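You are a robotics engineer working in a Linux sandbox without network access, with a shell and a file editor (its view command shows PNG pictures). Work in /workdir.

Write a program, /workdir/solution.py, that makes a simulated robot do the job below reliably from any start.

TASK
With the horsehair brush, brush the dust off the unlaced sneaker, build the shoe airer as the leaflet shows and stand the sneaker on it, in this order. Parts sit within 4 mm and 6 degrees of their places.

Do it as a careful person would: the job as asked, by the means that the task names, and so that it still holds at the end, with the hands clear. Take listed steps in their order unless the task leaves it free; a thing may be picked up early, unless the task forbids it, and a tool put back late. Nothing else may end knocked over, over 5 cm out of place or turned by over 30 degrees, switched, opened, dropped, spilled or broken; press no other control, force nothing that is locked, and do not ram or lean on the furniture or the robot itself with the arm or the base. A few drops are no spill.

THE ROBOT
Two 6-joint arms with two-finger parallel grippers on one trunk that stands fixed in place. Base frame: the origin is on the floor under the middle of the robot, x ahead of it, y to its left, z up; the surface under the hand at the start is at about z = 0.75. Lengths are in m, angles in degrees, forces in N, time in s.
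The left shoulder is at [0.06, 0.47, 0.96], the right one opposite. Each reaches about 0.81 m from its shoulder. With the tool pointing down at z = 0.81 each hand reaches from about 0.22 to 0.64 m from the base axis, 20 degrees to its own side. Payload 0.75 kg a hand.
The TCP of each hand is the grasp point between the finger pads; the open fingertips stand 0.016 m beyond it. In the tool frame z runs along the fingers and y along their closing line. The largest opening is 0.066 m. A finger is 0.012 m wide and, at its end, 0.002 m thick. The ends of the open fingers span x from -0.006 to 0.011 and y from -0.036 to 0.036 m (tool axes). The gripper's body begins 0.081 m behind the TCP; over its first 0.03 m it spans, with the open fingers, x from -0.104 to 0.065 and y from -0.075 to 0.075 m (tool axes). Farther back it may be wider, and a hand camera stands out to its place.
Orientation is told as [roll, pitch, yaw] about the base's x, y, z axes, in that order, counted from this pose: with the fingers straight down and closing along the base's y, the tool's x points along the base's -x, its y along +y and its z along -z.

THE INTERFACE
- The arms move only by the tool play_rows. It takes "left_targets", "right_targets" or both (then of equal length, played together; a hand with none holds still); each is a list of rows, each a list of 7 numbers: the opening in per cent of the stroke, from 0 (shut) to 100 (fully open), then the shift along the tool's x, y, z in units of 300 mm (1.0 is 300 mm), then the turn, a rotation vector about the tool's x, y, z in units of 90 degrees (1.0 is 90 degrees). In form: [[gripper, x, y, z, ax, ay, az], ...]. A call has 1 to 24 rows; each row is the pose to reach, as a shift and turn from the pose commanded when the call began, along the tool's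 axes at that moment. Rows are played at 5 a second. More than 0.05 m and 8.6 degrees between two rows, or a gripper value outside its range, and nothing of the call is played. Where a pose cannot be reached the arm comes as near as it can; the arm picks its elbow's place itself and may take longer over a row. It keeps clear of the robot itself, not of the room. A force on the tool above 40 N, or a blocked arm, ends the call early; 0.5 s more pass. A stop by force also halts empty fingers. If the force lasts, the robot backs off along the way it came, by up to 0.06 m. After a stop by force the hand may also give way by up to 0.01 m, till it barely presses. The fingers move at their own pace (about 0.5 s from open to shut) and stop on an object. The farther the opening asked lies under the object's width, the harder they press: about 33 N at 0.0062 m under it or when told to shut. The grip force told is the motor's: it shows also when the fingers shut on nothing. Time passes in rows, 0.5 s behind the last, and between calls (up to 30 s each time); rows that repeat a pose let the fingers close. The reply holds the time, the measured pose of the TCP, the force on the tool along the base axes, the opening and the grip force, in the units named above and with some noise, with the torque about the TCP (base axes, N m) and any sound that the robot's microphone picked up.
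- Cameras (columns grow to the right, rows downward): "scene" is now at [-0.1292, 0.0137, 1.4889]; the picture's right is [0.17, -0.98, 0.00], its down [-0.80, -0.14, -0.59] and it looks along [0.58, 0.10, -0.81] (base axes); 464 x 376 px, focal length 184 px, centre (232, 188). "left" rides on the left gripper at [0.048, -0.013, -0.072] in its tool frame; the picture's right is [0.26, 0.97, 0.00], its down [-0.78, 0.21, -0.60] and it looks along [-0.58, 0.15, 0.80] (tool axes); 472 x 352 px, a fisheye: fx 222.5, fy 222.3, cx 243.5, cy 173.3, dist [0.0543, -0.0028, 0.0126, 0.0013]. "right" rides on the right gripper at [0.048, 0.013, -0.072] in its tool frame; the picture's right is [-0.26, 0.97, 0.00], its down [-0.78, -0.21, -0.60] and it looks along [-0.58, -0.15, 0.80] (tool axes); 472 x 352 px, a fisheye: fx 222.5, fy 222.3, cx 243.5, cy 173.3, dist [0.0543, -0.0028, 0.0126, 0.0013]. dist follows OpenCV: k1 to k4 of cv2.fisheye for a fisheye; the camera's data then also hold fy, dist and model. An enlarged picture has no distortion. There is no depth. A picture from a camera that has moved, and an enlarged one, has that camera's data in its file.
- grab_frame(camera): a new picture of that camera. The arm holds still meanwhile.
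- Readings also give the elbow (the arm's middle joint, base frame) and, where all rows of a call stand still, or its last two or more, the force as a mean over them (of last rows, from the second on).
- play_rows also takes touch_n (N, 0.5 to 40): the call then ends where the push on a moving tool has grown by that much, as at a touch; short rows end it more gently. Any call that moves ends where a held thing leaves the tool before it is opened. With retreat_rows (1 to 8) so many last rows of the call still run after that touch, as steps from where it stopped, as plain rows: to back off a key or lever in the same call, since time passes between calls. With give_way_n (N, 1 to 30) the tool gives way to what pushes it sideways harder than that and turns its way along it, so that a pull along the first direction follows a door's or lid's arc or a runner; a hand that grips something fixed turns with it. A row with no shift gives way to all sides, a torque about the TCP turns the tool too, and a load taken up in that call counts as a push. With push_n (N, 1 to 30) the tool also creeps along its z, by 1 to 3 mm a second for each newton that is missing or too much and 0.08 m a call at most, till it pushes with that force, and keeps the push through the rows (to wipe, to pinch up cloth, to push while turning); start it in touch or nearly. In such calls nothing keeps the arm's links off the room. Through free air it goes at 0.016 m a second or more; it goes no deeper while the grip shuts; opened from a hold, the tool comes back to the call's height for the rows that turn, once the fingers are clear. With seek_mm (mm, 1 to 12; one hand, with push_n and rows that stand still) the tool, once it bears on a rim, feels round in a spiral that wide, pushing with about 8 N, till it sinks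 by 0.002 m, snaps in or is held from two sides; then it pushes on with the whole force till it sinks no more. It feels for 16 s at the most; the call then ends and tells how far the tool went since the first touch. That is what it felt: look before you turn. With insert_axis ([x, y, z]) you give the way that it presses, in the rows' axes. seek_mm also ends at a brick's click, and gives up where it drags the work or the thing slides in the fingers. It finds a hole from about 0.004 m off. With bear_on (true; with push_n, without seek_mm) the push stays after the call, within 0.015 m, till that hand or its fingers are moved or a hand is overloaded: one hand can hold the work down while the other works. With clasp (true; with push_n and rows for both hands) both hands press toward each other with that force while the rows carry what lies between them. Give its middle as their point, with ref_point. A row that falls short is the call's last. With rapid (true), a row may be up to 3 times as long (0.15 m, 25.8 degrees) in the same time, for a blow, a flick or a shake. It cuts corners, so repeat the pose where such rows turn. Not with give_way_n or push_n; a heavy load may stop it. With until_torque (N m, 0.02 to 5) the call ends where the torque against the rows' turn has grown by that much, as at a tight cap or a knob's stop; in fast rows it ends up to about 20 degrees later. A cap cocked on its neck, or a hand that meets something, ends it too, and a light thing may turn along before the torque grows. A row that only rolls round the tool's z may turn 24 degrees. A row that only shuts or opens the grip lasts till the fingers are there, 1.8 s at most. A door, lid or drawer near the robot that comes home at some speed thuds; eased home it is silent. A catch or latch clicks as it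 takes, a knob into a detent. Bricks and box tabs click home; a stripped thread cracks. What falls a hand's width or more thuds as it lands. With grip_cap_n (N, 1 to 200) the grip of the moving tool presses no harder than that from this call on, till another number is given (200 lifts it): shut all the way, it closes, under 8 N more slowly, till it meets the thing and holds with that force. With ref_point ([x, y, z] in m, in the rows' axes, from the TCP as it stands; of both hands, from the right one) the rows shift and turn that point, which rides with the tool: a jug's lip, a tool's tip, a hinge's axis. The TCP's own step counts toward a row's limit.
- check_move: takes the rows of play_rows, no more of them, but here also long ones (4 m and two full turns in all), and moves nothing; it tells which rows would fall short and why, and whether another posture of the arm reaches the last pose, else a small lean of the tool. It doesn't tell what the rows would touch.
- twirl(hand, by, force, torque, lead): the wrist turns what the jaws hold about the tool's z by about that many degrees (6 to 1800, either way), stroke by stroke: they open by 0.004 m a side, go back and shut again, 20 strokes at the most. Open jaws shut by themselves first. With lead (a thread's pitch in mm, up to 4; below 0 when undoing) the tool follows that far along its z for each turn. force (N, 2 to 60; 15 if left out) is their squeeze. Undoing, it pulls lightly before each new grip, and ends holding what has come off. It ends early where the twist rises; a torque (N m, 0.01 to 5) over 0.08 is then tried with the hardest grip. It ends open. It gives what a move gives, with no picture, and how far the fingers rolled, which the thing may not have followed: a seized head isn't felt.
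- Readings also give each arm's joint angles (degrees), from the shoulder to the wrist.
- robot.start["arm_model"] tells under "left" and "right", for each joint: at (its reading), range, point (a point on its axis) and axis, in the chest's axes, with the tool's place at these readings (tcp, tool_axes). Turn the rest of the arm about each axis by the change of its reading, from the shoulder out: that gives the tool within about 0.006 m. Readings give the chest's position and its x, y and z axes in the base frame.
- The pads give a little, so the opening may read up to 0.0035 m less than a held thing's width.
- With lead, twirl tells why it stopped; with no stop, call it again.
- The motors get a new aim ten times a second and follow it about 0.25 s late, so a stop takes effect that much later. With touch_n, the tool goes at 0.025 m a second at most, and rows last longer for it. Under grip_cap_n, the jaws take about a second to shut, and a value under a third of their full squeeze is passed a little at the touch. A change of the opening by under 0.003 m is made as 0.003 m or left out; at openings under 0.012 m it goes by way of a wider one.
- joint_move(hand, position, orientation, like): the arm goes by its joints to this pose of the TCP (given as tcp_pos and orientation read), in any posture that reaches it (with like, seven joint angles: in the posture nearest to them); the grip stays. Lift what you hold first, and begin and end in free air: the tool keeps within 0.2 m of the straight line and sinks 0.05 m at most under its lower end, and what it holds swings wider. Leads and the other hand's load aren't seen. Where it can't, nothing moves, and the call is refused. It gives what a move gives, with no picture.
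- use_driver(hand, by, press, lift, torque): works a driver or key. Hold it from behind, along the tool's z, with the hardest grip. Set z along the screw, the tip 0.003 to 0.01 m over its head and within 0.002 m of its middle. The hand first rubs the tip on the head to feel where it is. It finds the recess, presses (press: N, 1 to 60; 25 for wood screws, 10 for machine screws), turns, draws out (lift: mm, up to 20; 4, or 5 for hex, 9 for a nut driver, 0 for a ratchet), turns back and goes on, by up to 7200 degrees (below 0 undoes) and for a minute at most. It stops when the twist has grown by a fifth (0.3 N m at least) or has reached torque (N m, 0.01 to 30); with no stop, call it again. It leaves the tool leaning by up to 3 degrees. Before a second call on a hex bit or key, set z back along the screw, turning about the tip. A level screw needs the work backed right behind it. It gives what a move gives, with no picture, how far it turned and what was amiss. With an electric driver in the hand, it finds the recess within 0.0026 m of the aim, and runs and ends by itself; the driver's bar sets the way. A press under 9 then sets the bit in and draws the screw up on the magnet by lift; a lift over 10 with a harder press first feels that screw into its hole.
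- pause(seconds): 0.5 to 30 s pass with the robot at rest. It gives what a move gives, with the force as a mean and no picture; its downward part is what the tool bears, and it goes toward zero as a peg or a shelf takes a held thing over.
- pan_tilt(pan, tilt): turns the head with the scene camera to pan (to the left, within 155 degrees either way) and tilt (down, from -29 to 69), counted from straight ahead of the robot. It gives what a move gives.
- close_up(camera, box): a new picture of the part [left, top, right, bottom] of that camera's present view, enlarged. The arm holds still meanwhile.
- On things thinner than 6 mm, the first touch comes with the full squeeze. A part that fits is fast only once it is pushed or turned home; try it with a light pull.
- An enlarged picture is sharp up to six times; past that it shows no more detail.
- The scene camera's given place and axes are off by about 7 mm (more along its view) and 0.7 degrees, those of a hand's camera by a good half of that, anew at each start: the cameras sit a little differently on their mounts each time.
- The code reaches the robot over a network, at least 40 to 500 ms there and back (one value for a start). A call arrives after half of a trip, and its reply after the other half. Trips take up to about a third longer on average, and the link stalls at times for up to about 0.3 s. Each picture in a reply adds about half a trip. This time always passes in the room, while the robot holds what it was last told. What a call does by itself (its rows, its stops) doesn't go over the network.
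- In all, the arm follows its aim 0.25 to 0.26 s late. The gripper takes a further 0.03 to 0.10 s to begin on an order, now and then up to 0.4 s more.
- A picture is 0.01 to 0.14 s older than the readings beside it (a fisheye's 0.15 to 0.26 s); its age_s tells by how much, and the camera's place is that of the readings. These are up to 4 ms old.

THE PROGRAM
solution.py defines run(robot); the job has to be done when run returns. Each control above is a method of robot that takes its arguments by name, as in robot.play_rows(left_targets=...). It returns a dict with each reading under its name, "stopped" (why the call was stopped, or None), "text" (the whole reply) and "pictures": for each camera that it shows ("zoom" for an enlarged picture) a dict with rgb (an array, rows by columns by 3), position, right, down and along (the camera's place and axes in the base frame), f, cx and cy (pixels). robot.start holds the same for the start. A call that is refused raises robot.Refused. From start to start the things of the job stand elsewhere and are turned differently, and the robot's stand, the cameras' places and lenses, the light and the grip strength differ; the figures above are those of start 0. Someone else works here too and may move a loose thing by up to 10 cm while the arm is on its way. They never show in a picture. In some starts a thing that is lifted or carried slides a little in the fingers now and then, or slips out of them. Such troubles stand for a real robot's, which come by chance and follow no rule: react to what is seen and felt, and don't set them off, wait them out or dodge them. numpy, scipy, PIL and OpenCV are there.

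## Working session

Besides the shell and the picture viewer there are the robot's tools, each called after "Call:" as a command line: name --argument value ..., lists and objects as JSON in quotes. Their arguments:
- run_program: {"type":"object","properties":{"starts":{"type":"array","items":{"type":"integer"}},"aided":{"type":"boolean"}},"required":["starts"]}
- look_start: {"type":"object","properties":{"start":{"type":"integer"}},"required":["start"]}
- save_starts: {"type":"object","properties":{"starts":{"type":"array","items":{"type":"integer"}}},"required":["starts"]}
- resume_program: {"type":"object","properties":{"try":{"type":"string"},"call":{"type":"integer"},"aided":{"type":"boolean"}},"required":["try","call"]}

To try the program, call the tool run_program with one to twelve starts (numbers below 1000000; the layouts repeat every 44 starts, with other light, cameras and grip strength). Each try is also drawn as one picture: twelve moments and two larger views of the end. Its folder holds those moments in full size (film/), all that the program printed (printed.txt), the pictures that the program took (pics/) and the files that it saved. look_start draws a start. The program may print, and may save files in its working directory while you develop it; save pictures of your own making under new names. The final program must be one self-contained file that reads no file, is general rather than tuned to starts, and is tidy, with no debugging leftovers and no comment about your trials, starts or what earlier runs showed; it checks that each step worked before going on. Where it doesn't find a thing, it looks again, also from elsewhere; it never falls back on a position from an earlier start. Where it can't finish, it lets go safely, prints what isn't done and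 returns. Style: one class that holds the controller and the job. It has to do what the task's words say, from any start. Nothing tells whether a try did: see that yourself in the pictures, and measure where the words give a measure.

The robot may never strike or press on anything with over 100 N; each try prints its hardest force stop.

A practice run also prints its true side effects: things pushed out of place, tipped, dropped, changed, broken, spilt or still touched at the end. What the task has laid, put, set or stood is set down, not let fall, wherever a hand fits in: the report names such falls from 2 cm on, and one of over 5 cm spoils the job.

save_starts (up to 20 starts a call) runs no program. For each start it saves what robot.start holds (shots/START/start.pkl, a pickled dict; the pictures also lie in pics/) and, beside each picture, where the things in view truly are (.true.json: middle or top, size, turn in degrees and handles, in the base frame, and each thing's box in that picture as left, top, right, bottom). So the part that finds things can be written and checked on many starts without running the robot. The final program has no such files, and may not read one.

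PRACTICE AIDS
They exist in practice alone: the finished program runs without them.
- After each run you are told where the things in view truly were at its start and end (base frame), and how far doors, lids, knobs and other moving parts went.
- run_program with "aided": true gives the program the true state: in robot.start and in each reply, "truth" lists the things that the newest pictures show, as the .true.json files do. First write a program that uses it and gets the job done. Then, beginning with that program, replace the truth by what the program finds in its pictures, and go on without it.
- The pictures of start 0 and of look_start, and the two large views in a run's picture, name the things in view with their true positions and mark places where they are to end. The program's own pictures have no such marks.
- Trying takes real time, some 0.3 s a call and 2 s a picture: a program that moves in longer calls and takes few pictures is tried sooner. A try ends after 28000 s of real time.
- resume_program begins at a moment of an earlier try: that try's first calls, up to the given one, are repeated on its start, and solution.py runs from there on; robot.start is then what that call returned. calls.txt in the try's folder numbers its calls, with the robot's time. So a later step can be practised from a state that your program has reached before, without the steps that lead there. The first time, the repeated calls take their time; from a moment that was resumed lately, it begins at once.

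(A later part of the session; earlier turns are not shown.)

Call:
run_program --starts '[108,91,94,89]' --aided true

```text
start 108: the program ran to its end; ended at 700 s after 250 calls; force stops 0; side effects: none; picture: runs/034_start108/film.png
truly, at the start (base frame, m): horsehair brush middle [0.45, -0.084, 0.771], turned -101.0 degrees; unlaced sneaker middle [0.492, 0.133, 0.814], turned -87.0 degrees; notched airer side middle [0.215, 0.31, 0.794], turned -90.0 degrees; notched airer side middle [0.315, 0.31, 0.794], turned -90.0 degrees; heel stop middle [0.265, -0.35, 0.777], turned -90.0 degrees; airer slat middle [0.265, -0.307, 0.763], turned -90.0 degrees; airer slat middle [0.265, -0.264, 0.763], turned -90.0 degrees; airer slat middle [0.265, -0.221, 0.763], turned -90.0 degrees; airer slat middle [0.265, -0.178, 0.763], turned -90.0 degrees; airer slat middle [0.265, -0.135, 0.763], turned -90.0 degrees; shoe stacker middle [0.541, -0.245, 0.824], turned -92.0 degrees; small spray bottle trigger middle [0.425, -0.565, 0.93], turned to -0.0 degrees (shut 0.0, open 20.0); laced sneaker middle [0.532, -0.243, 0.805], turned 6.0 degrees; airer foot middle [0.265, 0.035, 0.765], turned -90.0 degrees; airer parts board middle [0.265, 0.035, 0.759], turned -90.0 degrees; tin lid middle [0.48, -0.435, 0.767], turned -80.0 degrees
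truly, at the end (base frame, m): horsehair brush middle [0.45, -0.084, 0.771], turned -101.0 degrees; unlaced sneaker middle [0.492, 0.133, 0.814], turned -87.0 degrees; notched airer side middle [0.208, 0.034, 0.798], turned -90.0 degrees; notched airer side middle [0.323, 0.034, 0.798], turned -90.0 degrees; heel stop middle [0.265, 0.144, 0.816], turned 90.0 degrees; airer slat middle [0.265, -0.307, 0.763], turned -90.0 degrees; airer slat middle [0.265, -0.264, 0.763], turned -90.0 degrees; airer slat middle [0.265, -0.222, 0.763], turned -90.0 degrees; airer slat middle [0.265, -0.178, 0.763], turned -90.0 degrees; airer slat middle [0.246, -0.131, 0.763], turned -100.0 degrees; airer foot middle [0.265, 0.035, 0.765], turned -90.0 degrees; airer parts board middle [0.265, 0.035, 0.759], turned -90.0 degrees; shoe stacker middle [0.541, -0.245, 0.824], turned -92.0 degrees; laced sneaker middle [0.532, -0.243, 0.805], turned 6.0 degrees; tin lid middle [0.48, -0.435, 0.767], turned -80.0 degrees; polish tin middle [0.48, -0.435, 0.759], turned -80.0 degrees
truly, parts that move: small spray bottle trigger turns from 0 (shut) to 20 (open) degrees: -0 at the start, -0 to -0 on the way, -0 at the end; shoe dryer switch turns from -8 (shut) to 8 (open) degrees: -8 at the start, -8 to -8 on the way, -8 at the end; shoe dryer lid turns from 0 (shut) to 97 (open) degrees: -0 at the start, -0 to -0 on the way, -0 at the end
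too many troubles

start 91: the program ran to its end; ended at 716 s after 386 calls; force stops 0; side effects: none; picture: runs/034_start91/film.png
truly, at the start (base frame, m): horsehair brush middle [0.49, -0.107, 0.771], turned -72.0 degrees; unlaced sneaker middle [0.524, 0.118, 0.814], turned -86.0 degrees; notched airer side middle [0.265, 0.26, 0.794], turned -90.0 degrees; notched airer side middle [0.365, 0.26, 0.794], turned -90.0 degrees; heel stop middle [0.315, -0.4, 0.777], turned -90.0 degrees; airer slat middle [0.315, -0.357, 0.763], turned -90.0 degrees; airer slat middle [0.304, -0.314, 0.763], turned -94.0 degrees; airer slat middle [0.315, -0.271, 0.763], turned -90.0 degrees; airer slat middle [0.315, -0.228, 0.763], turned -90.0 degrees; airer slat middle [0.315, -0.185, 0.763], turned -90.0 degrees; airer foot middle [0.315, -0.015, 0.765], turned -90.0 degrees; airer parts board middle [0.315, -0.015, 0.759], turned -90.0 degrees; shoe stacker middle [0.591, -0.295, 0.824], turned -92.0 degrees; laced sneaker middle [0.582, -0.293, 0.805], turned 6.0 degrees; small spray bottle trigger middle [0.475, -0.615, 0.93], turned to -0.0 degrees (shut 0.0, open 20.0); tin lid middle [0.53, -0.485, 0.767], turned -80.0 degrees
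truly, at the end (base frame, m): horsehair brush middle [0.49, -0.107, 0.771], turned -72.0 degrees; unlaced sneaker middle [0.524, 0.118, 0.814], turned -86.0 degrees; notched airer side middle [0.257, -0.016, 0.798], turned -90.0 degrees; notched airer side middle [0.373, -0.016, 0.798], turned -90.0 degrees; heel stop middle [0.315, -0.4, 0.777], turned -90.0 degrees; airer slat middle [0.315, -0.357, 0.763], turned -90.0 degrees; airer slat middle [0.304, -0.314, 0.763], turned -94.0 degrees; airer slat middle [0.344, -0.126, 0.816], turned 125.0 degrees; airer slat middle [0.316, 0.006, 0.814], turned -90.0 degrees; airer slat middle [0.315, 0.05, 0.808], turned 168.0 degrees; airer foot middle [0.315, -0.015, 0.765], turned -90.0 degrees; airer parts board middle [0.315, -0.015, 0.759], turned -90.0 degrees; shoe stacker middle [0.591, -0.295, 0.824], turned -92.0 degrees; laced sneaker middle [0.582, -0.293, 0.805], turned 6.0 degrees; microfibre cloth middle [0.67, -0.147, 0.762], its own corners [[0.602, -0.201, 0.757], [0.682, -0.085, 0.768], [0.786, -0.124, 0.752], [0.646, -0.059, 0.768]], 44% lying open
truly, parts that move: small spray bottle trigger turns from 0 (shut) to 20 (open) degrees: -0 at the start, -0 to -0 on the way, -0 at the end
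too many troubles

start 94: the program ran to its end; ended at 702 s after 379 calls; force stops 0; side effects: none; picture: runs/034_start94/film.png
truly, at the start (base frame, m): horsehair brush middle [0.481, -0.094, 0.771], turned -87.0 degrees; unlaced sneaker middle [0.555, 0.139, 0.814], turned -74.0 degrees; notched airer side middle [0.265, 0.31, 0.794], turned -90.0 degrees; notched airer side middle [0.365, 0.31, 0.794], turned -90.0 degrees; heel stop middle [0.315, -0.35, 0.777], turned -90.0 degrees; airer slat middle [0.315, -0.307, 0.763], turned -90.0 degrees; airer slat middle [0.315, -0.264, 0.763], turned -90.0 degrees; airer slat middle [0.315, -0.221, 0.763], turned -90.0 degrees; airer slat middle [0.315, -0.178, 0.763], turned -90.0 degrees; airer slat middle [0.315, -0.135, 0.763], turned -90.0 degrees; airer foot middle [0.315, 0.035, 0.765], turned -90.0 degrees; airer parts board middle [0.315, 0.035, 0.759], turned -90.0 degrees; shoe stacker middle [0.591, -0.245, 0.824], turned -92.0 degrees; small spray bottle trigger middle [0.475, -0.565, 0.93], turned to -0.0 degrees (shut 0.0, open 20.0); laced sneaker middle [0.582, -0.243, 0.805], turned 6.0 degrees; tin lid middle [0.53, -0.435, 0.767], turned -80.0 degrees
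truly, at the end (base frame, m): horsehair brush middle [0.481, -0.094, 0.771], turned -87.0 degrees; unlaced sneaker middle [0.555, 0.139, 0.814], turned -74.0 degrees; notched airer side middle [0.258, 0.034, 0.798], turned -90.0 degrees; notched airer side middle [0.374, 0.034, 0.798], turned -90.0 degrees; heel stop middle [0.314, -0.111, 0.775], turned -90.0 degrees; airer slat middle [0.315, -0.307, 0.763], turned -90.0 degrees; airer slat middle [0.315, -0.264, 0.763], turned -90.0 degrees; airer slat middle [0.315, -0.221, 0.763], turned -90.0 degrees; airer slat middle [0.317, 0.056, 0.814], turned -39.0 degrees; airer slat middle [0.319, 0.099, 0.808], turned 90.0 degrees; airer foot middle [0.316, 0.034, 0.765], turned -90.0 degrees; airer parts board middle [0.315, 0.035, 0.759], turned -90.0 degrees; shoe stacker middle [0.591, -0.245, 0.824], turned -92.0 degrees; laced sneaker middle [0.582, -0.243, 0.805], turned 6.0 degrees; tin lid middle [0.53, -0.435, 0.767], turned -80.0 degrees; microfibre cloth middle [0.67, -0.097, 0.762], its own corners [[0.602, -0.151, 0.757], [0.682, -0.035, 0.768], [0.786, -0.074, 0.752], [0.646, -0.009, 0.768]], 44% lying open
truly, parts that move: small spray bottle trigger turns from 0 (shut) to 20 (open) degrees: -0 at the start, -0 to -0 on the way, -0 at the end; shoe dryer switch turns from -8 (shut) to 8 (open) degrees: -8 at the start, -8 to -8 on the way, -8 at the end
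too many troubles

start 89: the program ran to its end; ended at 754 s after 284 calls; force stops 0; side effects: none; picture: runs/034_start89/film.png
truly, at the start (base frame, m): horsehair brush middle [0.479, -0.039, 0.771], turned -91.0 degrees; unlaced sneaker middle [0.572, 0.218, 0.814], turned 118.0 degrees; notched airer side middle [0.265, 0.36, 0.794], turned -90.0 degrees; notched airer side middle [0.365, 0.36, 0.794], turned -90.0 degrees; heel stop middle [0.315, -0.3, 0.777], turned -90.0 degrees; airer slat middle [0.315, -0.257, 0.763], turned -90.0 degrees; airer slat middle [0.315, -0.214, 0.763], turned -90.0 degrees; airer slat middle [0.323, -0.18, 0.763], turned -90.0 degrees; airer slat middle [0.315, -0.128, 0.763], turned -90.0 degrees; airer slat middle [0.315, -0.085, 0.763], turned -90.0 degrees; airer foot middle [0.315, 0.085, 0.765], turned -90.0 degrees; airer parts board middle [0.315, 0.085, 0.759], turned -90.0 degrees; shoe stacker middle [0.591, -0.195, 0.824], turned -92.0 degrees; laced sneaker middle [0.582, -0.193, 0.805], turned 6.0 degrees; small spray bottle trigger middle [0.475, -0.515, 0.93], turned to -0.0 degrees (shut 0.0, open 20.0); tin lid middle [0.53, -0.385, 0.767], turned -80.0 degrees
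truly, at the end (base frame, m): horsehair brush middle [0.479, -0.039, 0.771], turned -91.0 degrees; unlaced sneaker middle [0.572, 0.218, 0.814], turned 118.0 degrees; notched airer side middle [0.265, 0.36, 0.794], turned -90.0 degrees; notched airer side middle [0.337, 0.102, 0.778], turned -117.0 degrees; heel stop middle [0.315, -0.3, 0.777], turned -90.0 degrees; airer slat middle [0.315, -0.257, 0.763], turned -90.0 degrees; airer slat middle [0.315, -0.214, 0.763], turned -90.0 degrees; airer slat middle [0.323, -0.18, 0.763], turned -90.0 degrees; airer slat middle [0.315, -0.128, 0.763], turned -90.0 degrees; airer slat middle [0.315, -0.085, 0.763], turned -90.0 degrees; airer foot middle [0.308, 0.084, 0.765], turned -92.0 degrees; airer parts board middle [0.315, 0.085, 0.759], turned -90.0 degrees; small spray bottle trigger middle [0.475, -0.515, 0.93], turned to -0.0 degrees (shut 0.0, open 20.0); shoe stacker middle [0.591, -0.195, 0.824], turned -92.0 degrees; leaflet middle [0.31, -0.54, 0.883], turned -90.0 degrees; laced sneaker middle [0.582, -0.193, 0.805], turned 6.0 degrees
truly, parts that move: small spray bottle trigger turns from 0 (shut) to 20 (open) degrees: -0 at the start, -0 to -0 on the way, -0 at the end; shoe dryer switch turns from -8 (shut) to 8 (open) degrees: -8 at the start, -8 to -8 on the way, -8 at the end
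too many troubles
```

```bash
cd /workdir; for d in runs/034*; do echo == $d; grep -v '  m \|off place' $d/dev.txt | grep -v 'CHECKP' | tail -n +9| cut -c1-230; done
```

```text
== runs/034_start108
#46 PICK side left cost 0.8 grasp [ -0.  -4.  52.   0.   0. -90.] lean 0 t=97
#55  picked w=7.3
#55 PUT side left (58 0 4.0 y0.0)
#71 RELEASED side off [-0.2  0.1  0.   0.   0.  -0. ] misplaced [0.2 0.1 0. ] TRUE(58 -1 798 y-90 t0) err(-0.2 0.9 0.9) t=140
#72 PICK side left cost 9.6 grasp [ -0.  -7.  63.   0.   0. -90.] lean 0 t=140
#81  picked w=7.3
#81 PUT side left (-58 0 4.0 y-0.0)
#97 RELEASED side off [-0.5 -0.3  0.   0.   0.  -0.1] misplaced [0.7 0.3 0. ] TRUE(-58 -1 798 y-90 t0) err(-0.5 0.8 0.9) t=183
#98 PICK heel stop right cost 12.9 grasp [ -33.    0.   38.   16.   -0. -179.] lean -24 t=183
#108  picked w=14.3
#109 DROP heel stop (275 -219 823.7 y0.3)
#112 TROUBLE RuntimeError('dropped') drop<f t=219
#112 RECOVER
#116 FIND heel stop
#117 FOUND (398 -280 757.2 y88.0)up[-0.56  0.06  0.83]TRUE(-16 -217 778 y-92 t90) err(128.5 -91.7 -3.5) 14s
#123 FIND slat
#168 FIND slat
#180 FOUND (271 -232 761.2 y-0.5)up[0.03 0.44 0.9 ]TRUE(0 -257 763 y-90 t0) err(-3.3 -1.3 4.9) 27s
#183 FIND heel stop
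#190 FOUND (253 -167 774.2 y1.3)up[-0.01 -0.97  0.23]TRUE(-16 -217 778 y-92 t90) err(-5.2 0.4 1.0) 45s
#191 FIND heel stop
#192 FOUND (266 -165 782.0 y-4.8)up[-0.03 -0.98  0.18]TRUE(-16 -217 778 y-92 t90) err(7.1 2.5 7.8) 15s
#192 PICK heel stop right cost 1.6 grasp [-37.  15.  21. -90.  -8.   8.] lean 0 t=550
#201  picked w=41.1
#207 PICK heel stop left cost 1.9 grasp [28.  0. 38.  0.  0.  0.] lean 0 t=624
#220  picked w=14.3
#222 PUT heel stop left (0 110 38.3 y0.2)
#238 RELEASED heel stop off [-0.6  0.2  0.   0.   0.  -0.3] misplaced [0.7 0.6 0. ] TRUE(0 109 816 y90 t180) err(-0.7 1.0 -0.8) t=680
#239 PICK slat right cost 0.9 grasp [ 4.  0. 21.  0.  0.  0.] lean 0 t=680
#248  picked w=14.0
#249 DROP slat (274 -169 836.2 y30.1)
== runs/034_start89
#48 PICK side left cost 0.6 grasp [ -0.  -4.  52.   0.   0. -90.] lean 0 t=92
#57  picked w=7.4
#58 DROP side (331 149 826.0 y-0.1)
#61 TROUBLE RuntimeError('dropped') drop<f t=116
#61 RECOVER
#64 FIND side
#65 FOUND (425 40 761.6 y-180.0)up[-0.6  -0.03  0.8 ]TRUE(50 59 778 y-91 t80) err(33.4 -109.7 14.8) 23s
#76 FIND side
#77 FOUND (426 17 759.5 y-180.0)up[-0.59  0.01  0.8 ]TRUE(50 59 778 y-91 t80) err(34.8 -131.7 12.7) 22s
#78 FIND side
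#79 FOUND (425 -33 759.9 y179.9)up[-0.59  0.01  0.81]TRUE(50 59 778 y-91 t80) err(34.2 -180.9 13.3) 22s
#79 PICK side left cost 4.8 grasp [ 0.  4. 52.  0.  0. 90.] lean 0 t=124
#82 TROUBLE RuntimeError('the side is not where it was') watch<pick<pick<carry<bring<install<<lambda><f t=202
#82 RECOVER
#84 FIND side
#85 FOUND (422 -44 764.8 y179.9)up[-0.59  0.07  0.8 ]TRUE(50 59 778 y-91 t80) err(30.8 -189.7 18.0) 21s
#96 FIND side
#97 FOUND (427 -12 759.0 y-0.2)up[-0.6  -0.01  0.8 ]TRUE(50 59 778 y-91 t80) err(35.5 -160.6 12.0) 21s
#98 FIND side
#99 FOUND (427 -9 759.0 y179.9)up[-0.6 -0.   0.8]TRUE(50 59 778 y-91 t80) err(35.5 -157.1 12.1) 20s
#99 PICK side left cost 5.1 grasp [ 0.  7. 52. -8.  8. 90.] lean 0 t=209
#102 TROUBLE RuntimeError('the side is not where it was') watch<pick<pick<carry<bring<install<<lambda><f t=281
#102 RECOVER
#104 FIND side
#105 FOUND (424 32 763.6 y-0.2)up[-0.6  -0.05  0.8 ]TRUE(50 59 778 y-91 t80) err(32.1 -118.2 16.6) 21s
#116 FIND side
#117 FOUND (332 149 771.3 y7.1)up[ 0.98 -0.01  0.18]TRUE(50 59 778 y-91 t80) err(1.8 0.4 0.2) 22s
#118 PICK side left cost 2.6 grasp [-16.  40.  27.  69. -69. -69.] lean 0 t=288
#127  picked w=54.2
#130 STOP stopped in row 10 (left hand): the held thing left the tool; the commanded pose is now the measured one
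#130 TROUBLE RuntimeError('the left hand was stopped') play<drive<travel<hand_over<stand_up<bring<install<<lambda><f t=355
#130 RECOVER
#134 FIND side
#146 FOUND (378 96 777.8 y145.8)up[-0.85  0.52 -0.03]TRUE(26 26 778 y-121 t90) err(0.7 1.1 -1.2) 45s
#158 PICK side left cost 1.2 grasp [ 16.  40.  27. -69.  69. -69.] lean 0 t=411
#168  picked w=55.5
#174 TROUBLE RuntimeError('the side has shifted in the fingers') watch_load<watch_load<hand_over<stand_up<bring<install<<lambda><f t=462
#174 RECOVER
#174 PUT side left (59 6 23.2 y117.7)
#203 RELEASED side off [-2.6 -2.9  0.   0.  -0.  -0.5] misplaced [3.7 2.9 0. ] TRUE(30 23 778 y-122 t90) err(-5.6 1.1 -1.5) t=526
#215 PICK side left cost 1.5 grasp [ 16.  37.  27. -64.  77. -77.] lean 0 t=526
#225  picked w=54.6
#231 TROUBLE RuntimeError('the side has shifted in the fingers') watch_load<watch_load<hand_over<stand_up<bring<install<<lambda><f t=555
#231 RECOVER
#231 PUT side left (63 5 23.2 y109.4)
#248 FIND side
#249 FOUND (427 -28 759.8 y179.8)up[-0.61 -0.    0.8 ]TRUE(29 17 778 y-117 t90) err(62.0 -135.0 12.7) 23s
#249 RELEASED side off [ -19.8  -74.8 -107.7  -71.6   41.8 -144.1] misplaced [ 49.4 321.1 198. ] TRUE(29 17 778 y-117 t90) err(62.0 -135.0 12.7) t=598
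#260 FIND side
#261 FOUND (425 -70 763.7 y179.7)up[-0.62  0.06  0.78]TRUE(29 17 778 y-117 t90) err(60.3 -174.0 16.1) 21s
#262 FIND side
#263 FOUND (424 -42 764.2 y-0.2)up[-0.61  0.07  0.79]TRUE(29 17 778 y-117 t90) err(59.7 -145.2 16.8) 21s
#263 PICK side left cost 1.4 grasp [ -0.  -1.  53.  -8.  -8. -90.] lean 0 t=598
#266 TROUBLE RuntimeError('the side is not where it was') watch<pick<pick<carry<bring<install<<lambda><f t=675
#266 RECOVER
#268 FIND side
#269 FOUND (425 -41 763.3 y179.6)up[-0.62  0.06  0.78]TRUE(29 18 778 y-117 t90) err(60.6 -145.3 15.8) 21s
#280 FIND side
#281 FOUND (426 -37 762.3 y179.6)up[-0.62  0.05  0.78]TRUE(29 18 778 y-117 t90) err(61.6 -142.4 14.6) 21s
#282 FIND side
#283 FOUND (427 -40 761.3 y179.6)up[-0.62  0.04  0.78]TRUE(29 18 778 y-117 t90) err(62.3 -145.3 13.7) 21s
#283 PICK side left cost 3.3 grasp [ 0.  1. 53.  8. -8. 90.] lean 0 t=681
== runs/034_start91
#47 PICK side left cost 1.0 grasp [ -0.  -1.  53.  -8.  -8. -90.] lean 0 t=95
#56  picked w=7.0
#56 PUT side left (58 0 4.0 y-0.0)
#72 RELEASED side off [ 0.8 -0.3  0.   0.   0.  -0.1] misplaced [0.9 0.3 0. ] TRUE(58 -1 798 y-90 t0) err(0.8 0.8 0.9) t=138
#73 PICK side left cost 0.5 grasp [ -0.  -4.  52.   0.   0. -90.] lean 0 t=138
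#82  picked w=7.0
#82 PUT side left (-58 0 4.0 y-0.0)
#98 RELEASED side off [-0.2 -0.6  0.   0.   0.   0.1] misplaced [0.3 0.6 0. ] TRUE(-58 -1 798 y-90 t0) err(-0.2 0.3 0.9) t=180
#99 PICK slat right cost 1.2 grasp [ 4.  0. 21.  0.  0.  0.] lean 0 t=180
#108  picked w=13.9
#109 DROP slat (313 -169 857.0 y10.2)
#112 TROUBLE RuntimeError('dropped') drop<f t=202
#112 RECOVER
#115 FIND slat
#116 FOUND (299 -178 769.7 y4.6)up[0.18 0.05 0.98]TRUE(4 -161 763 y176 t90) err(-16.3 2.6 14.0) 12s
#128 PICK slat right cost 2.6 grasp [  1.   0.  23.   0. -10.   0.] lean 0 t=209
#137  picked w=13.9
#137 PUT slat right (0 66 44.4 y0.1)
#153 RELEASED slat off [ 4.7 -0.2  0.   0.   0.  -0.4] misplaced [4.8 0.7 0. ] TRUE(5 65 808 y158 t90) err(-0.5 0.4 -0.2) t=267
#154 PICK slat left cost 1.1 grasp [ 7.  0. 21.  0. 10.  0.] lean 0 t=267
#163  picked w=13.9
#163 PUT slat left (0 66 44.4 y0.1)
#179 RELEASED slat off [ 0.9 -0.4  0.   0.   0.   0. ] misplaced [1.  0.4 0. ] TRUE(1 65 808 y108 t90) err(-0.3 0.2 -0.2) t=305
#180 PICK slat right cost 1.5 grasp [-9.  0. 21.  0.  0.  0.] lean 0 t=305
#189  picked w=13.9
#190 DROP slat (312 -258 837.4 y-19.7)
#193 TROUBLE RuntimeError('dropped') drop<f t=328
#193 RECOVER
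#196 FIND slat
#197 FOUND (318 -234 756.0 y0.6)up[0. 0. 1.]TRUE(5 -215 763 y-90 t0) err(0.6 0.6 0.4) 12s
#209 PICK slat right cost 2.9 grasp [  1.   0.  23.   0. -10.   0.] lean 0 t=334
#218  picked w=13.9
#218 PUT slat right (0 22 50.4 y0.2)
#246 RELEASED slat off [ 0.9 -0.2  0.   0.   0.  -0.4] misplaced [1.  0.7 0. ] TRUE(1 21 814 y-90 t0) err(-0.2 0.5 -0.1) t=402
#247 PICK slat right cost 1.4 grasp [17.  0. 21.  0.  0.  0.] lean 0 t=402
#256  picked w=13.9
#257 DROP slat (322 -68 876.8 y3.5)
#260 TROUBLE RuntimeError('dropped') drop<f t=426
#260 RECOVER
#263 FIND slat
#264 FOUND (289 -38 812.0 y-0.1)up[0. 0. 1.]TRUE(9 -22 826 y90 t123) err(-31.8 3.9 -6.6) 12s
#276 PICK slat right cost 2.5 grasp [ 7.  0. 21.  0. 10.  0.] lean 0 t=434
#279 TROUBLE RuntimeError('the slat is not where it was') watch<pick<pick<carry<bring<install<<lambda><f t=459
#279 RECOVER
#279 FIND slat
#280 FOUND (290 -36 801.9 y-1.0)up[ 0.31 -0.17  0.94]TRUE(9 -22 826 y90 t123) err(-29.1 4.2 -17.1) 12s
#293 PICK slat right cost 2.7 grasp [  1.   0.  23.   0. -10.   0.] lean 0 t=478
#302  picked w=14.4
#302 PUT slat right (0 -23 56.5 y-0.2)
#306 TROUBLE RuntimeError('the slat has shifted in the fingers') watch_load<watch_load<put<put<carry<bring<install<<lambda><f t=502
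#306 RECOVER
#306 PUT slat right (0 -111 68.6 y-0.2)
#315 FIND slat
#327 FOUND (286 -117 834.0 y-5.9)up[0. 0. 1.]TRUE(29 -111 816 y125 t121) err(-55.4 13.9 25.4) 29s
#339 PICK slat right cost 1.9 grasp [20.  0. 21.  0. 10.  0.] lean 0 t=576
#342 TROUBLE RuntimeError('the slat is not where it was') watch<pick<pick<carry<bring<install<<lambda><f t=604
#342 RECOVER
#342 FIND slat
#343 FOUND (286 -117 834.0 y-5.8)up[0. 0. 1.]TRUE(29 -111 816 y125 t121) err(-55.6 13.7 25.4) 12s
#356 PICK slat right cost 2.1 grasp [30.  0. 21.  0.  0.  0.] lean 0 t=622
#359 TROUBLE RuntimeError('the slat is not where it was') watch<pick<pick<carry<bring<install<<lambda><f t=633
#359 RECOVER
#359 FIND slat
#360 FOUND (288 -126 836.7 y-5.8)up[0.05 0.59 0.81]TRUE(29 -111 816 y125 t121) err(-52.8 9.2 26.7) 12s
#372 FIND slat
#384 FOUND (286 -117 834.0 y-5.9)up[0. 0. 1.]TRUE(29 -111 816 y125 t121) err(-55.5 13.8 25.4) 28s
#385 PICK slat right cost 2.2 grasp [10.  0. 21.  0. 20.  0.] lean 0 t=695
== runs/034_start94
#46 PICK side left cost 0.9 grasp [ -0.  -4.  52.   0.   0. -90.] lean 0 t=90
#55  picked w=7.1
#55 PUT side left (58 0 4.0 y0.0)
#71 RELEASED side off [ 1.2 -0.2  0.   0.   0.   0.2] misplaced [1.7 0.3 0. ] TRUE(59 -1 798 y-90 t0) err(0.2 0.7 0.9) t=130
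#72 PICK side left cost 0.7 grasp [ -0.  -4.  52.   0.   0. -90.] lean 0 t=130
#81  picked w=7.1
#81 PUT side left (-58 -0 4.0 y-0.0)
#109 RELEASED side off [ 0.4 -0.5  0.   0.   0.   0.1] misplaced [0.7 0.5 0. ] TRUE(-57 -1 798 y-90 t0) err(-0.6 0.4 0.9) t=182
#110 PICK slat right cost 1.2 grasp [ 4.  0. 21.  0.  0.  0.] lean 0 t=182
#119  picked w=13.9
#120 DROP slat (327 29 858.6 y25.7)
#123 TROUBLE RuntimeError('dropped') drop<f t=205
#123 RECOVER
#126 FIND slat
#127 FOUND (302 32 820.0 y3.1)up[0. 0. 1.]TRUE(16 2 805 y86 t146) err(-31.2 -0.1 22.4) 13s
#139 PICK slat left cost 1.0 grasp [ 7.  0. 21.  0. 10.  0.] lean 0 t=213
#142 TROUBLE RuntimeError('the slat is not where it was') watch<pick<pick<carry<bring<install<<lambda><f t=238
#142 RECOVER
#143 FIND slat
#144 FOUND (332 33 807.2 y3.0)up[-0.3  -0.01  0.96]TRUE(16 2 805 y86 t146) err(-3.2 1.5 9.3) 14s
#156 PICK slat left cost 1.5 grasp [17.  0. 21.  0.  0.  0.] lean 0 t=244
#165  picked w=13.9
#165 PUT slat left (0 66 44.4 y0.1)
#181 RELEASED slat off [ 1.5 -0.3  0.   0.   0.  -0.2] misplaced [1.5 0.6 0. ] TRUE(1 65 808 y90 t180) err(0.3 0.3 -0.2) t=297
#182 PICK slat right cost 1.5 grasp [  1.   0.  23.   0. -10.   0.] lean 0 t=297
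#191  picked w=13.9
#192 DROP slat (344 -27 887.9 y-8.7)
#195 TROUBLE RuntimeError('dropped') drop<f t=319
#195 RECOVER
#198 FIND slat
#199 FOUND (306 -88 776.2 y-71.5)up[-0.08  0.2   0.98]TRUE(-6 -120 775 y90 t92) err(-5.9 4.3 8.5) 13s
#211 PICK slat right cost 4.9 grasp [ 25.   0.  23.  16.  -0. 179.] lean -10 t=327
#215 TROUBLE RuntimeError('the slat is not where it was') watch<pick<pick<carry<bring<install<<lambda><f t=354
#215 RECOVER
#215 FIND slat
#216 FOUND (312 -91 768.0 y-64.9)up[0. 0. 1.]TRUE(-6 -120 775 y90 t92) err(1.2 -1.0 0.4) 13s
#230 PICK slat right cost 7.0 grasp [-11.   0.  24.  31.  -0. 177.] lean 0 t=375
#240  picked w=13.9
#240 PUT slat right (0 21 50.4 y-179.9)
#257 RELEASED slat off [-1.6 -0.4  0.   0.   0.   0.1] misplaced [1.6 0.5 0. ] TRUE(1 21 814 y-21 t90) err(0.5 0.9 -0.1) t=422
#258 PICK heel stop right cost 11.9 grasp [-25.   0.  39.   0. -10.   0.] lean -24 t=422
#268  picked w=14.3
#269 DROP heel stop (314 -133 837.2 y0.5)
#272 TROUBLE RuntimeError('dropped') drop<f t=450
#272 RECOVER
#275 FIND heel stop
#276 FOUND (316 -131 760.7 y0.4)up[-0.    0.72  0.69]TRUE(-2 -145 775 y-90 t48) err(0.4 -0.3 0.1) 16s
#288 PICK heel stop right cost 2.6 grasp [  31.  -14.   21.  -11. -122.  122.] lean 0 t=457
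#309 TROUBLE RuntimeError('the fingers did not close on the heel stop') pick<pick<carry<stand_up<bring<install<<lambda><f t=550
#309 RECOVER
#309 FIND heel stop
#310 FOUND (316 -131 760.8 y0.4)up[-0.    0.73  0.69]TRUE(-2 -145 775 y-90 t49) err(0.5 -0.4 0.2) 16s
#322 PICK heel stop right cost 3.2 grasp [-31. -14.  21.  90.   8.   8.] lean 0 t=550
#333 TROUBLE RuntimeError('the fingers did not close on the heel stop') pick<pick<carry<stand_up<bring<install<<lambda><f t=591
#333 RECOVER
#333 FIND heel stop
#334 FOUND (316 -131 760.7 y0.4)up[-0.    0.73  0.69]TRUE(-2 -145 775 y-90 t49) err(0.5 -0.4 0.1) 16s
#346 PICK heel stop right cost 4.2 grasp [  34.  -14.   21.    0. -127.  127.] lean 0 t=591
#363 TROUBLE RuntimeError('the fingers did not close on the heel stop') pick<pick<carry<stand_up<bring<install<<lambda><f t=664
#363 RECOVER
#363 FIND heel stop
#364 FOUND (316 -131 760.7 y0.4)up[-0.    0.73  0.68]TRUE(-2 -145 775 y-90 t49) err(0.5 -0.4 -0.0) 16s
#376 PICK heel stop right cost 4.5 grasp [  31.  -14.   21.  -11. -122.  122.] lean 0 t=664
```

```bash
cd /workdir; cat tmp/sp22.py; cat tmp/sv.py; cat ld.py | head -40; grep -n '#2[89][0-9]\|#30[0-9]' runs/034_start94/dev.txt | cut -c1-220; sed -n '/^#28[89]\|^#29\|^#30/p' runs/034_start94/calls.txt | head -5; head -3 runs/034_start94/calls.txt
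```

```text
from sn import *
run,cp,i,name,x,y=sys.argv[1:7]
LG=pickle.load(open(f'/workdir/runs/{run}/log.pkl','rb'))
s=load(run,cp); patch_frames(s); t=eval('s.'+name)
if t in s.known: s.known.remove(t)
v=make_view(LG[int(i)][2]['pictures']['zoom'],s.head); t0=time.process_time()
G=s.spot.__func__.__globals__; _s=G['search']; _f=G['fit']
C=lambda p:(apply(p,t.corners).mean(0)/MM).round()
def se(*a):
    r=_s(*a); print('        ' if len(r)==1 else '',[(round(float(x),2),*C(p)[:2].astype(int).tolist(),round(yaw_of(p))) for x,p in r]); return r
def f(v,t,w,free,tries):
    r=_f(v,t,w,free,tries); p=free[0][0].at
    if tries==1 and r.met.sum()>.6*r.count.sum(): print('    ',C(p),'y%.0f'%yaw_of(p),p[:3,2].round(2),r.met,r.count,'%.2f'%r.support)
    return r
G['search']=se; G['fit']=f
m=s.spot(v,[t],np.array([float(x),float(y),750])*MM,(.12,.12),True)
print(len(m),P(world(t)),world(t)[:3,2],time.process_time()-t0); print([(x['centre'],x['yaw'],x['tilt']) for x in truth(LG[int(i)][2]).get(TN[t.name],[])],world(s.foot)[:3,3])
tile([cv2.resize(v.rgb[:,:,::-1].astype(np.uint8),None,fx=2,fy=2),overlay(s,v)],2)
# replay survey (+finds) of logged runs with the present code
from off import *
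import re
cv2.imwrite=lambda *a:0
class End(Exception): pass
class Fake:
    Refused=KeyError
    def __init__(s,LG,i): s.LG=LG; s.start=LG[0][2]; s.i=i
    def __getattr__(s,name):
        def f(**kw):
            s.i+=1
            if s.LG[s.i][0]!=name: raise End(name)
            return s.LG[s.i][2]
        return f
def true_things(k):
    T={}
    for t in json.load(open(f'/workdir/shots/{k%44}/pics/000_scene.true.json'))['things']: T.setdefault(t['name'],[]).append(t)
    return T
def surveyed(run):
    LG=pickle.load(open(f'/workdir/runs/{run}/log.pkl','rb')); i=[n for n,_,_ in LG].index('pan_tilt'); r=Fake(LG,i-1); s=ShoeCare(r); s.survey(); return s
if __name__=='__main__':
  for run in sys.argv[1:]:
    k=int(run.split('start')[1]); T=true_things(k); s=surveyed(run); f=np.array(T['airer foot'][0]['centre'])
    old=open(f'/workdir/runs/{run}/dev.txt').read(); m=re.search(r'm foot OK \S+ (?:s\S+ )?\((\d+) (-?\d+)',old)
    r,w=LAST[0]
    print(run,k%44,(f[:2]/MM),'err',(((inverse(s.platform.at)@world(s.foot))[:2,3]-f[:2])/MM).round(1),'yaw %.2f'%yaw_of(inverse(s.platform.at)@world(s.foot)),'old',np.array(m.groups(),float)-f[:2]/MM if m else '',flush=True)
from off import *
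def load(run,name='end'):
    s=Dev.__new__(Dev); s.__dict__.update(pickle.load(open(f'/workdir/runs/{run}/cp_{name}.pkl','rb'))); r=R0(); SPY[0]=r; s.robot=r; r.log=[]; renew(s); return s
def who(s,arm,joints,width=None,spared=()):
    set_body(arm,joints,width or arm.width); load=arm.held.parts if arm.held else []; mv=arm.body+[arm.pod]+load
    nm=lambda p: getattr(p,'name',None) or getattr(p.parent,'name',None) or [k for k,v in globals().items() if v is p.shape or (isinstance(v,list) and any(x is p.shape for x in v))] or str((p.shape.bounds/MM).round().tolist())
    r=sorted([(round(distance(p,o,.03)/MM,1),str(nm(p)),str(nm(o))) for o in s.in_sight() if o not in mv for p in mv if not (o in spared and p in arm.fingers+load)])[:3]
    set_body(arm,arm.joints,arm.width); return r
def failed(k):
    from mock import Mock
    s=Mock.__new__(Mock); s.__dict__.update(pickle.load(open(f'/workdir/tmp/fail{k}.pkl','rb'))); return s
def why(s,arm,thing,at,grasps=None,n=6):
    out=[]
    for g in sorted(grasps or thing.grasps,key=lambda g:g.cost):
        t=at@g.at; q=joints_for(arm,t); lab=mmdeg(gap(DOWN,g.at)).round().tolist()
        if q is None or joints_for(arm,shift(z=.045)@t) is None: out.append((-100-abs(stretch(arm,t)-.4)/MM,lab,'reach %.0f'%(stretch(arm,t)/MM))); continue
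        b=thing.parent,thing.at,arm.held; thing.parent,thing.at,arm.held=None,at,None; w=who(s,arm,q,g.gape,[s.table,s.board]+thing.parts); thing.parent,thing.at,arm.held=b
        out.append((float(w[0][0]),lab,w[0][1:]))
    for o in sorted(out,key=lambda o:-o[0])[:n]: print(arm.name,o)
183:#280  m slat OK 86/86 s1.00 (317 -311 756.0 y0.1) TRUE(-1 -341 763 y-90 t0) err(1.0 -0.2 0.4)  slat[ 0.  0.  0.  0.  0. -0.] 0.1s
184:#281  m slat OK 86/86 s1.00 (317 -225 756.0 y0.1) TRUE(-1 -255 763 y-90 t0) err(0.8 -0.2 0.4)  slat[0. 0. 0. 0. 0. 0.] 0.1s
185:#282  m slat OK 86/86 s1.00 (317 -268 756.0 y0.1) TRUE(-1 -298 763 y-90 t0) err(0.9 -0.2 0.4)  slat[ 0. -0.  0.  0.  0.  0.] 0.1s
186:#283  m brush OK 148/153 s0.94 (482 -97 750.0 y-87.3) TRUE(165 -128 771 y-87 t0) err(-0.2 1.4 -0.2)  brush[0.  0.1 0.  0.  0.  0.1] 0.1s
187:#284  m sneaker OK 244/417 s0.54 (559 134 749.0 y-73.5) TRUE(239 105 814 y-74 t0) err(2.4 0.3 -2.5)  sneaker[ 0.  0.  0.  0.  0. -0.] 0.1s
188:#285  m slat OK 91/91 s1.00 (320 95 800.4 y0.3) TRUE(3 65 808 y90 t180) err(-0.2 0.5 -0.2)  slat[0.1 0.1 0.  0.  0.  0.2] 0.2s
189:#286  m slat OK 93/93 s1.00 (319 52 806.4 y-179.5) TRUE(1 22 814 y176 t90) err(0.5 -0.1 -0.1)  slat[ 0.1 -0.   0.   0.   0.   0.1] 0.2s
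190:#287  m heel stop OK 104/107 s0.95 (316 -131 760.6 y0.4) TRUE(-2 -145 775 y-90 t48) err(0.4 -0.5 0.0)  heel stop[ 0.   0.1 -0.1  0.  -0.  -0. ] 0.1s
191:#288  m heel stop OK 105/107 s0.95 (316 -131 760.6 y0.4) TRUE(-2 -145 775 y-90 t48) err(0.5 -0.5 0.0)  heel stop[ 0.1  0.  -0.  -0.   0.   0. ] 0.1s
192:#288 PICK heel stop right cost 2.6 grasp [  31.  -14.   21.  -11. -122.  122.] lean 0 t=457
193:#296  m heel stop OK 87/89 s0.94 (317 -129 759.1 y0.9) TRUE(-2 -145 775 y-90 t48) err(1.5 1.2 -1.9) tool[0.9 1.5 0.3 0.7 0.3 0.2] heel stop[ 0.8  1.3 -1.5 -1.7  1.3  0.6] 0.1s
194:#299  m heel stop OK 96/103 s0.95 (316 -130 759.2 y0.8) TRUE(-2 -145 775 y-90 t48) err(1.3 0.4 -1.5) tool[-0.8 -0.3 -0.3  0.2  0.2  0. ] heel stop[-0.2 -0.6  0.1  1.2 -0.2 -0.2] 0.1s
195:#309 TROUBLE RuntimeError('the fingers did not close on the heel stop') pick<pick<carry<stand_up<bring<install<<lambda><f t=550
196:#309 CHECKPOINT t6
197:#309 RECOVER
198:#309 FIND heel stop
1 1.8 s play_rows
2 3.0 s pause
3 3.1 s grab_frame
```

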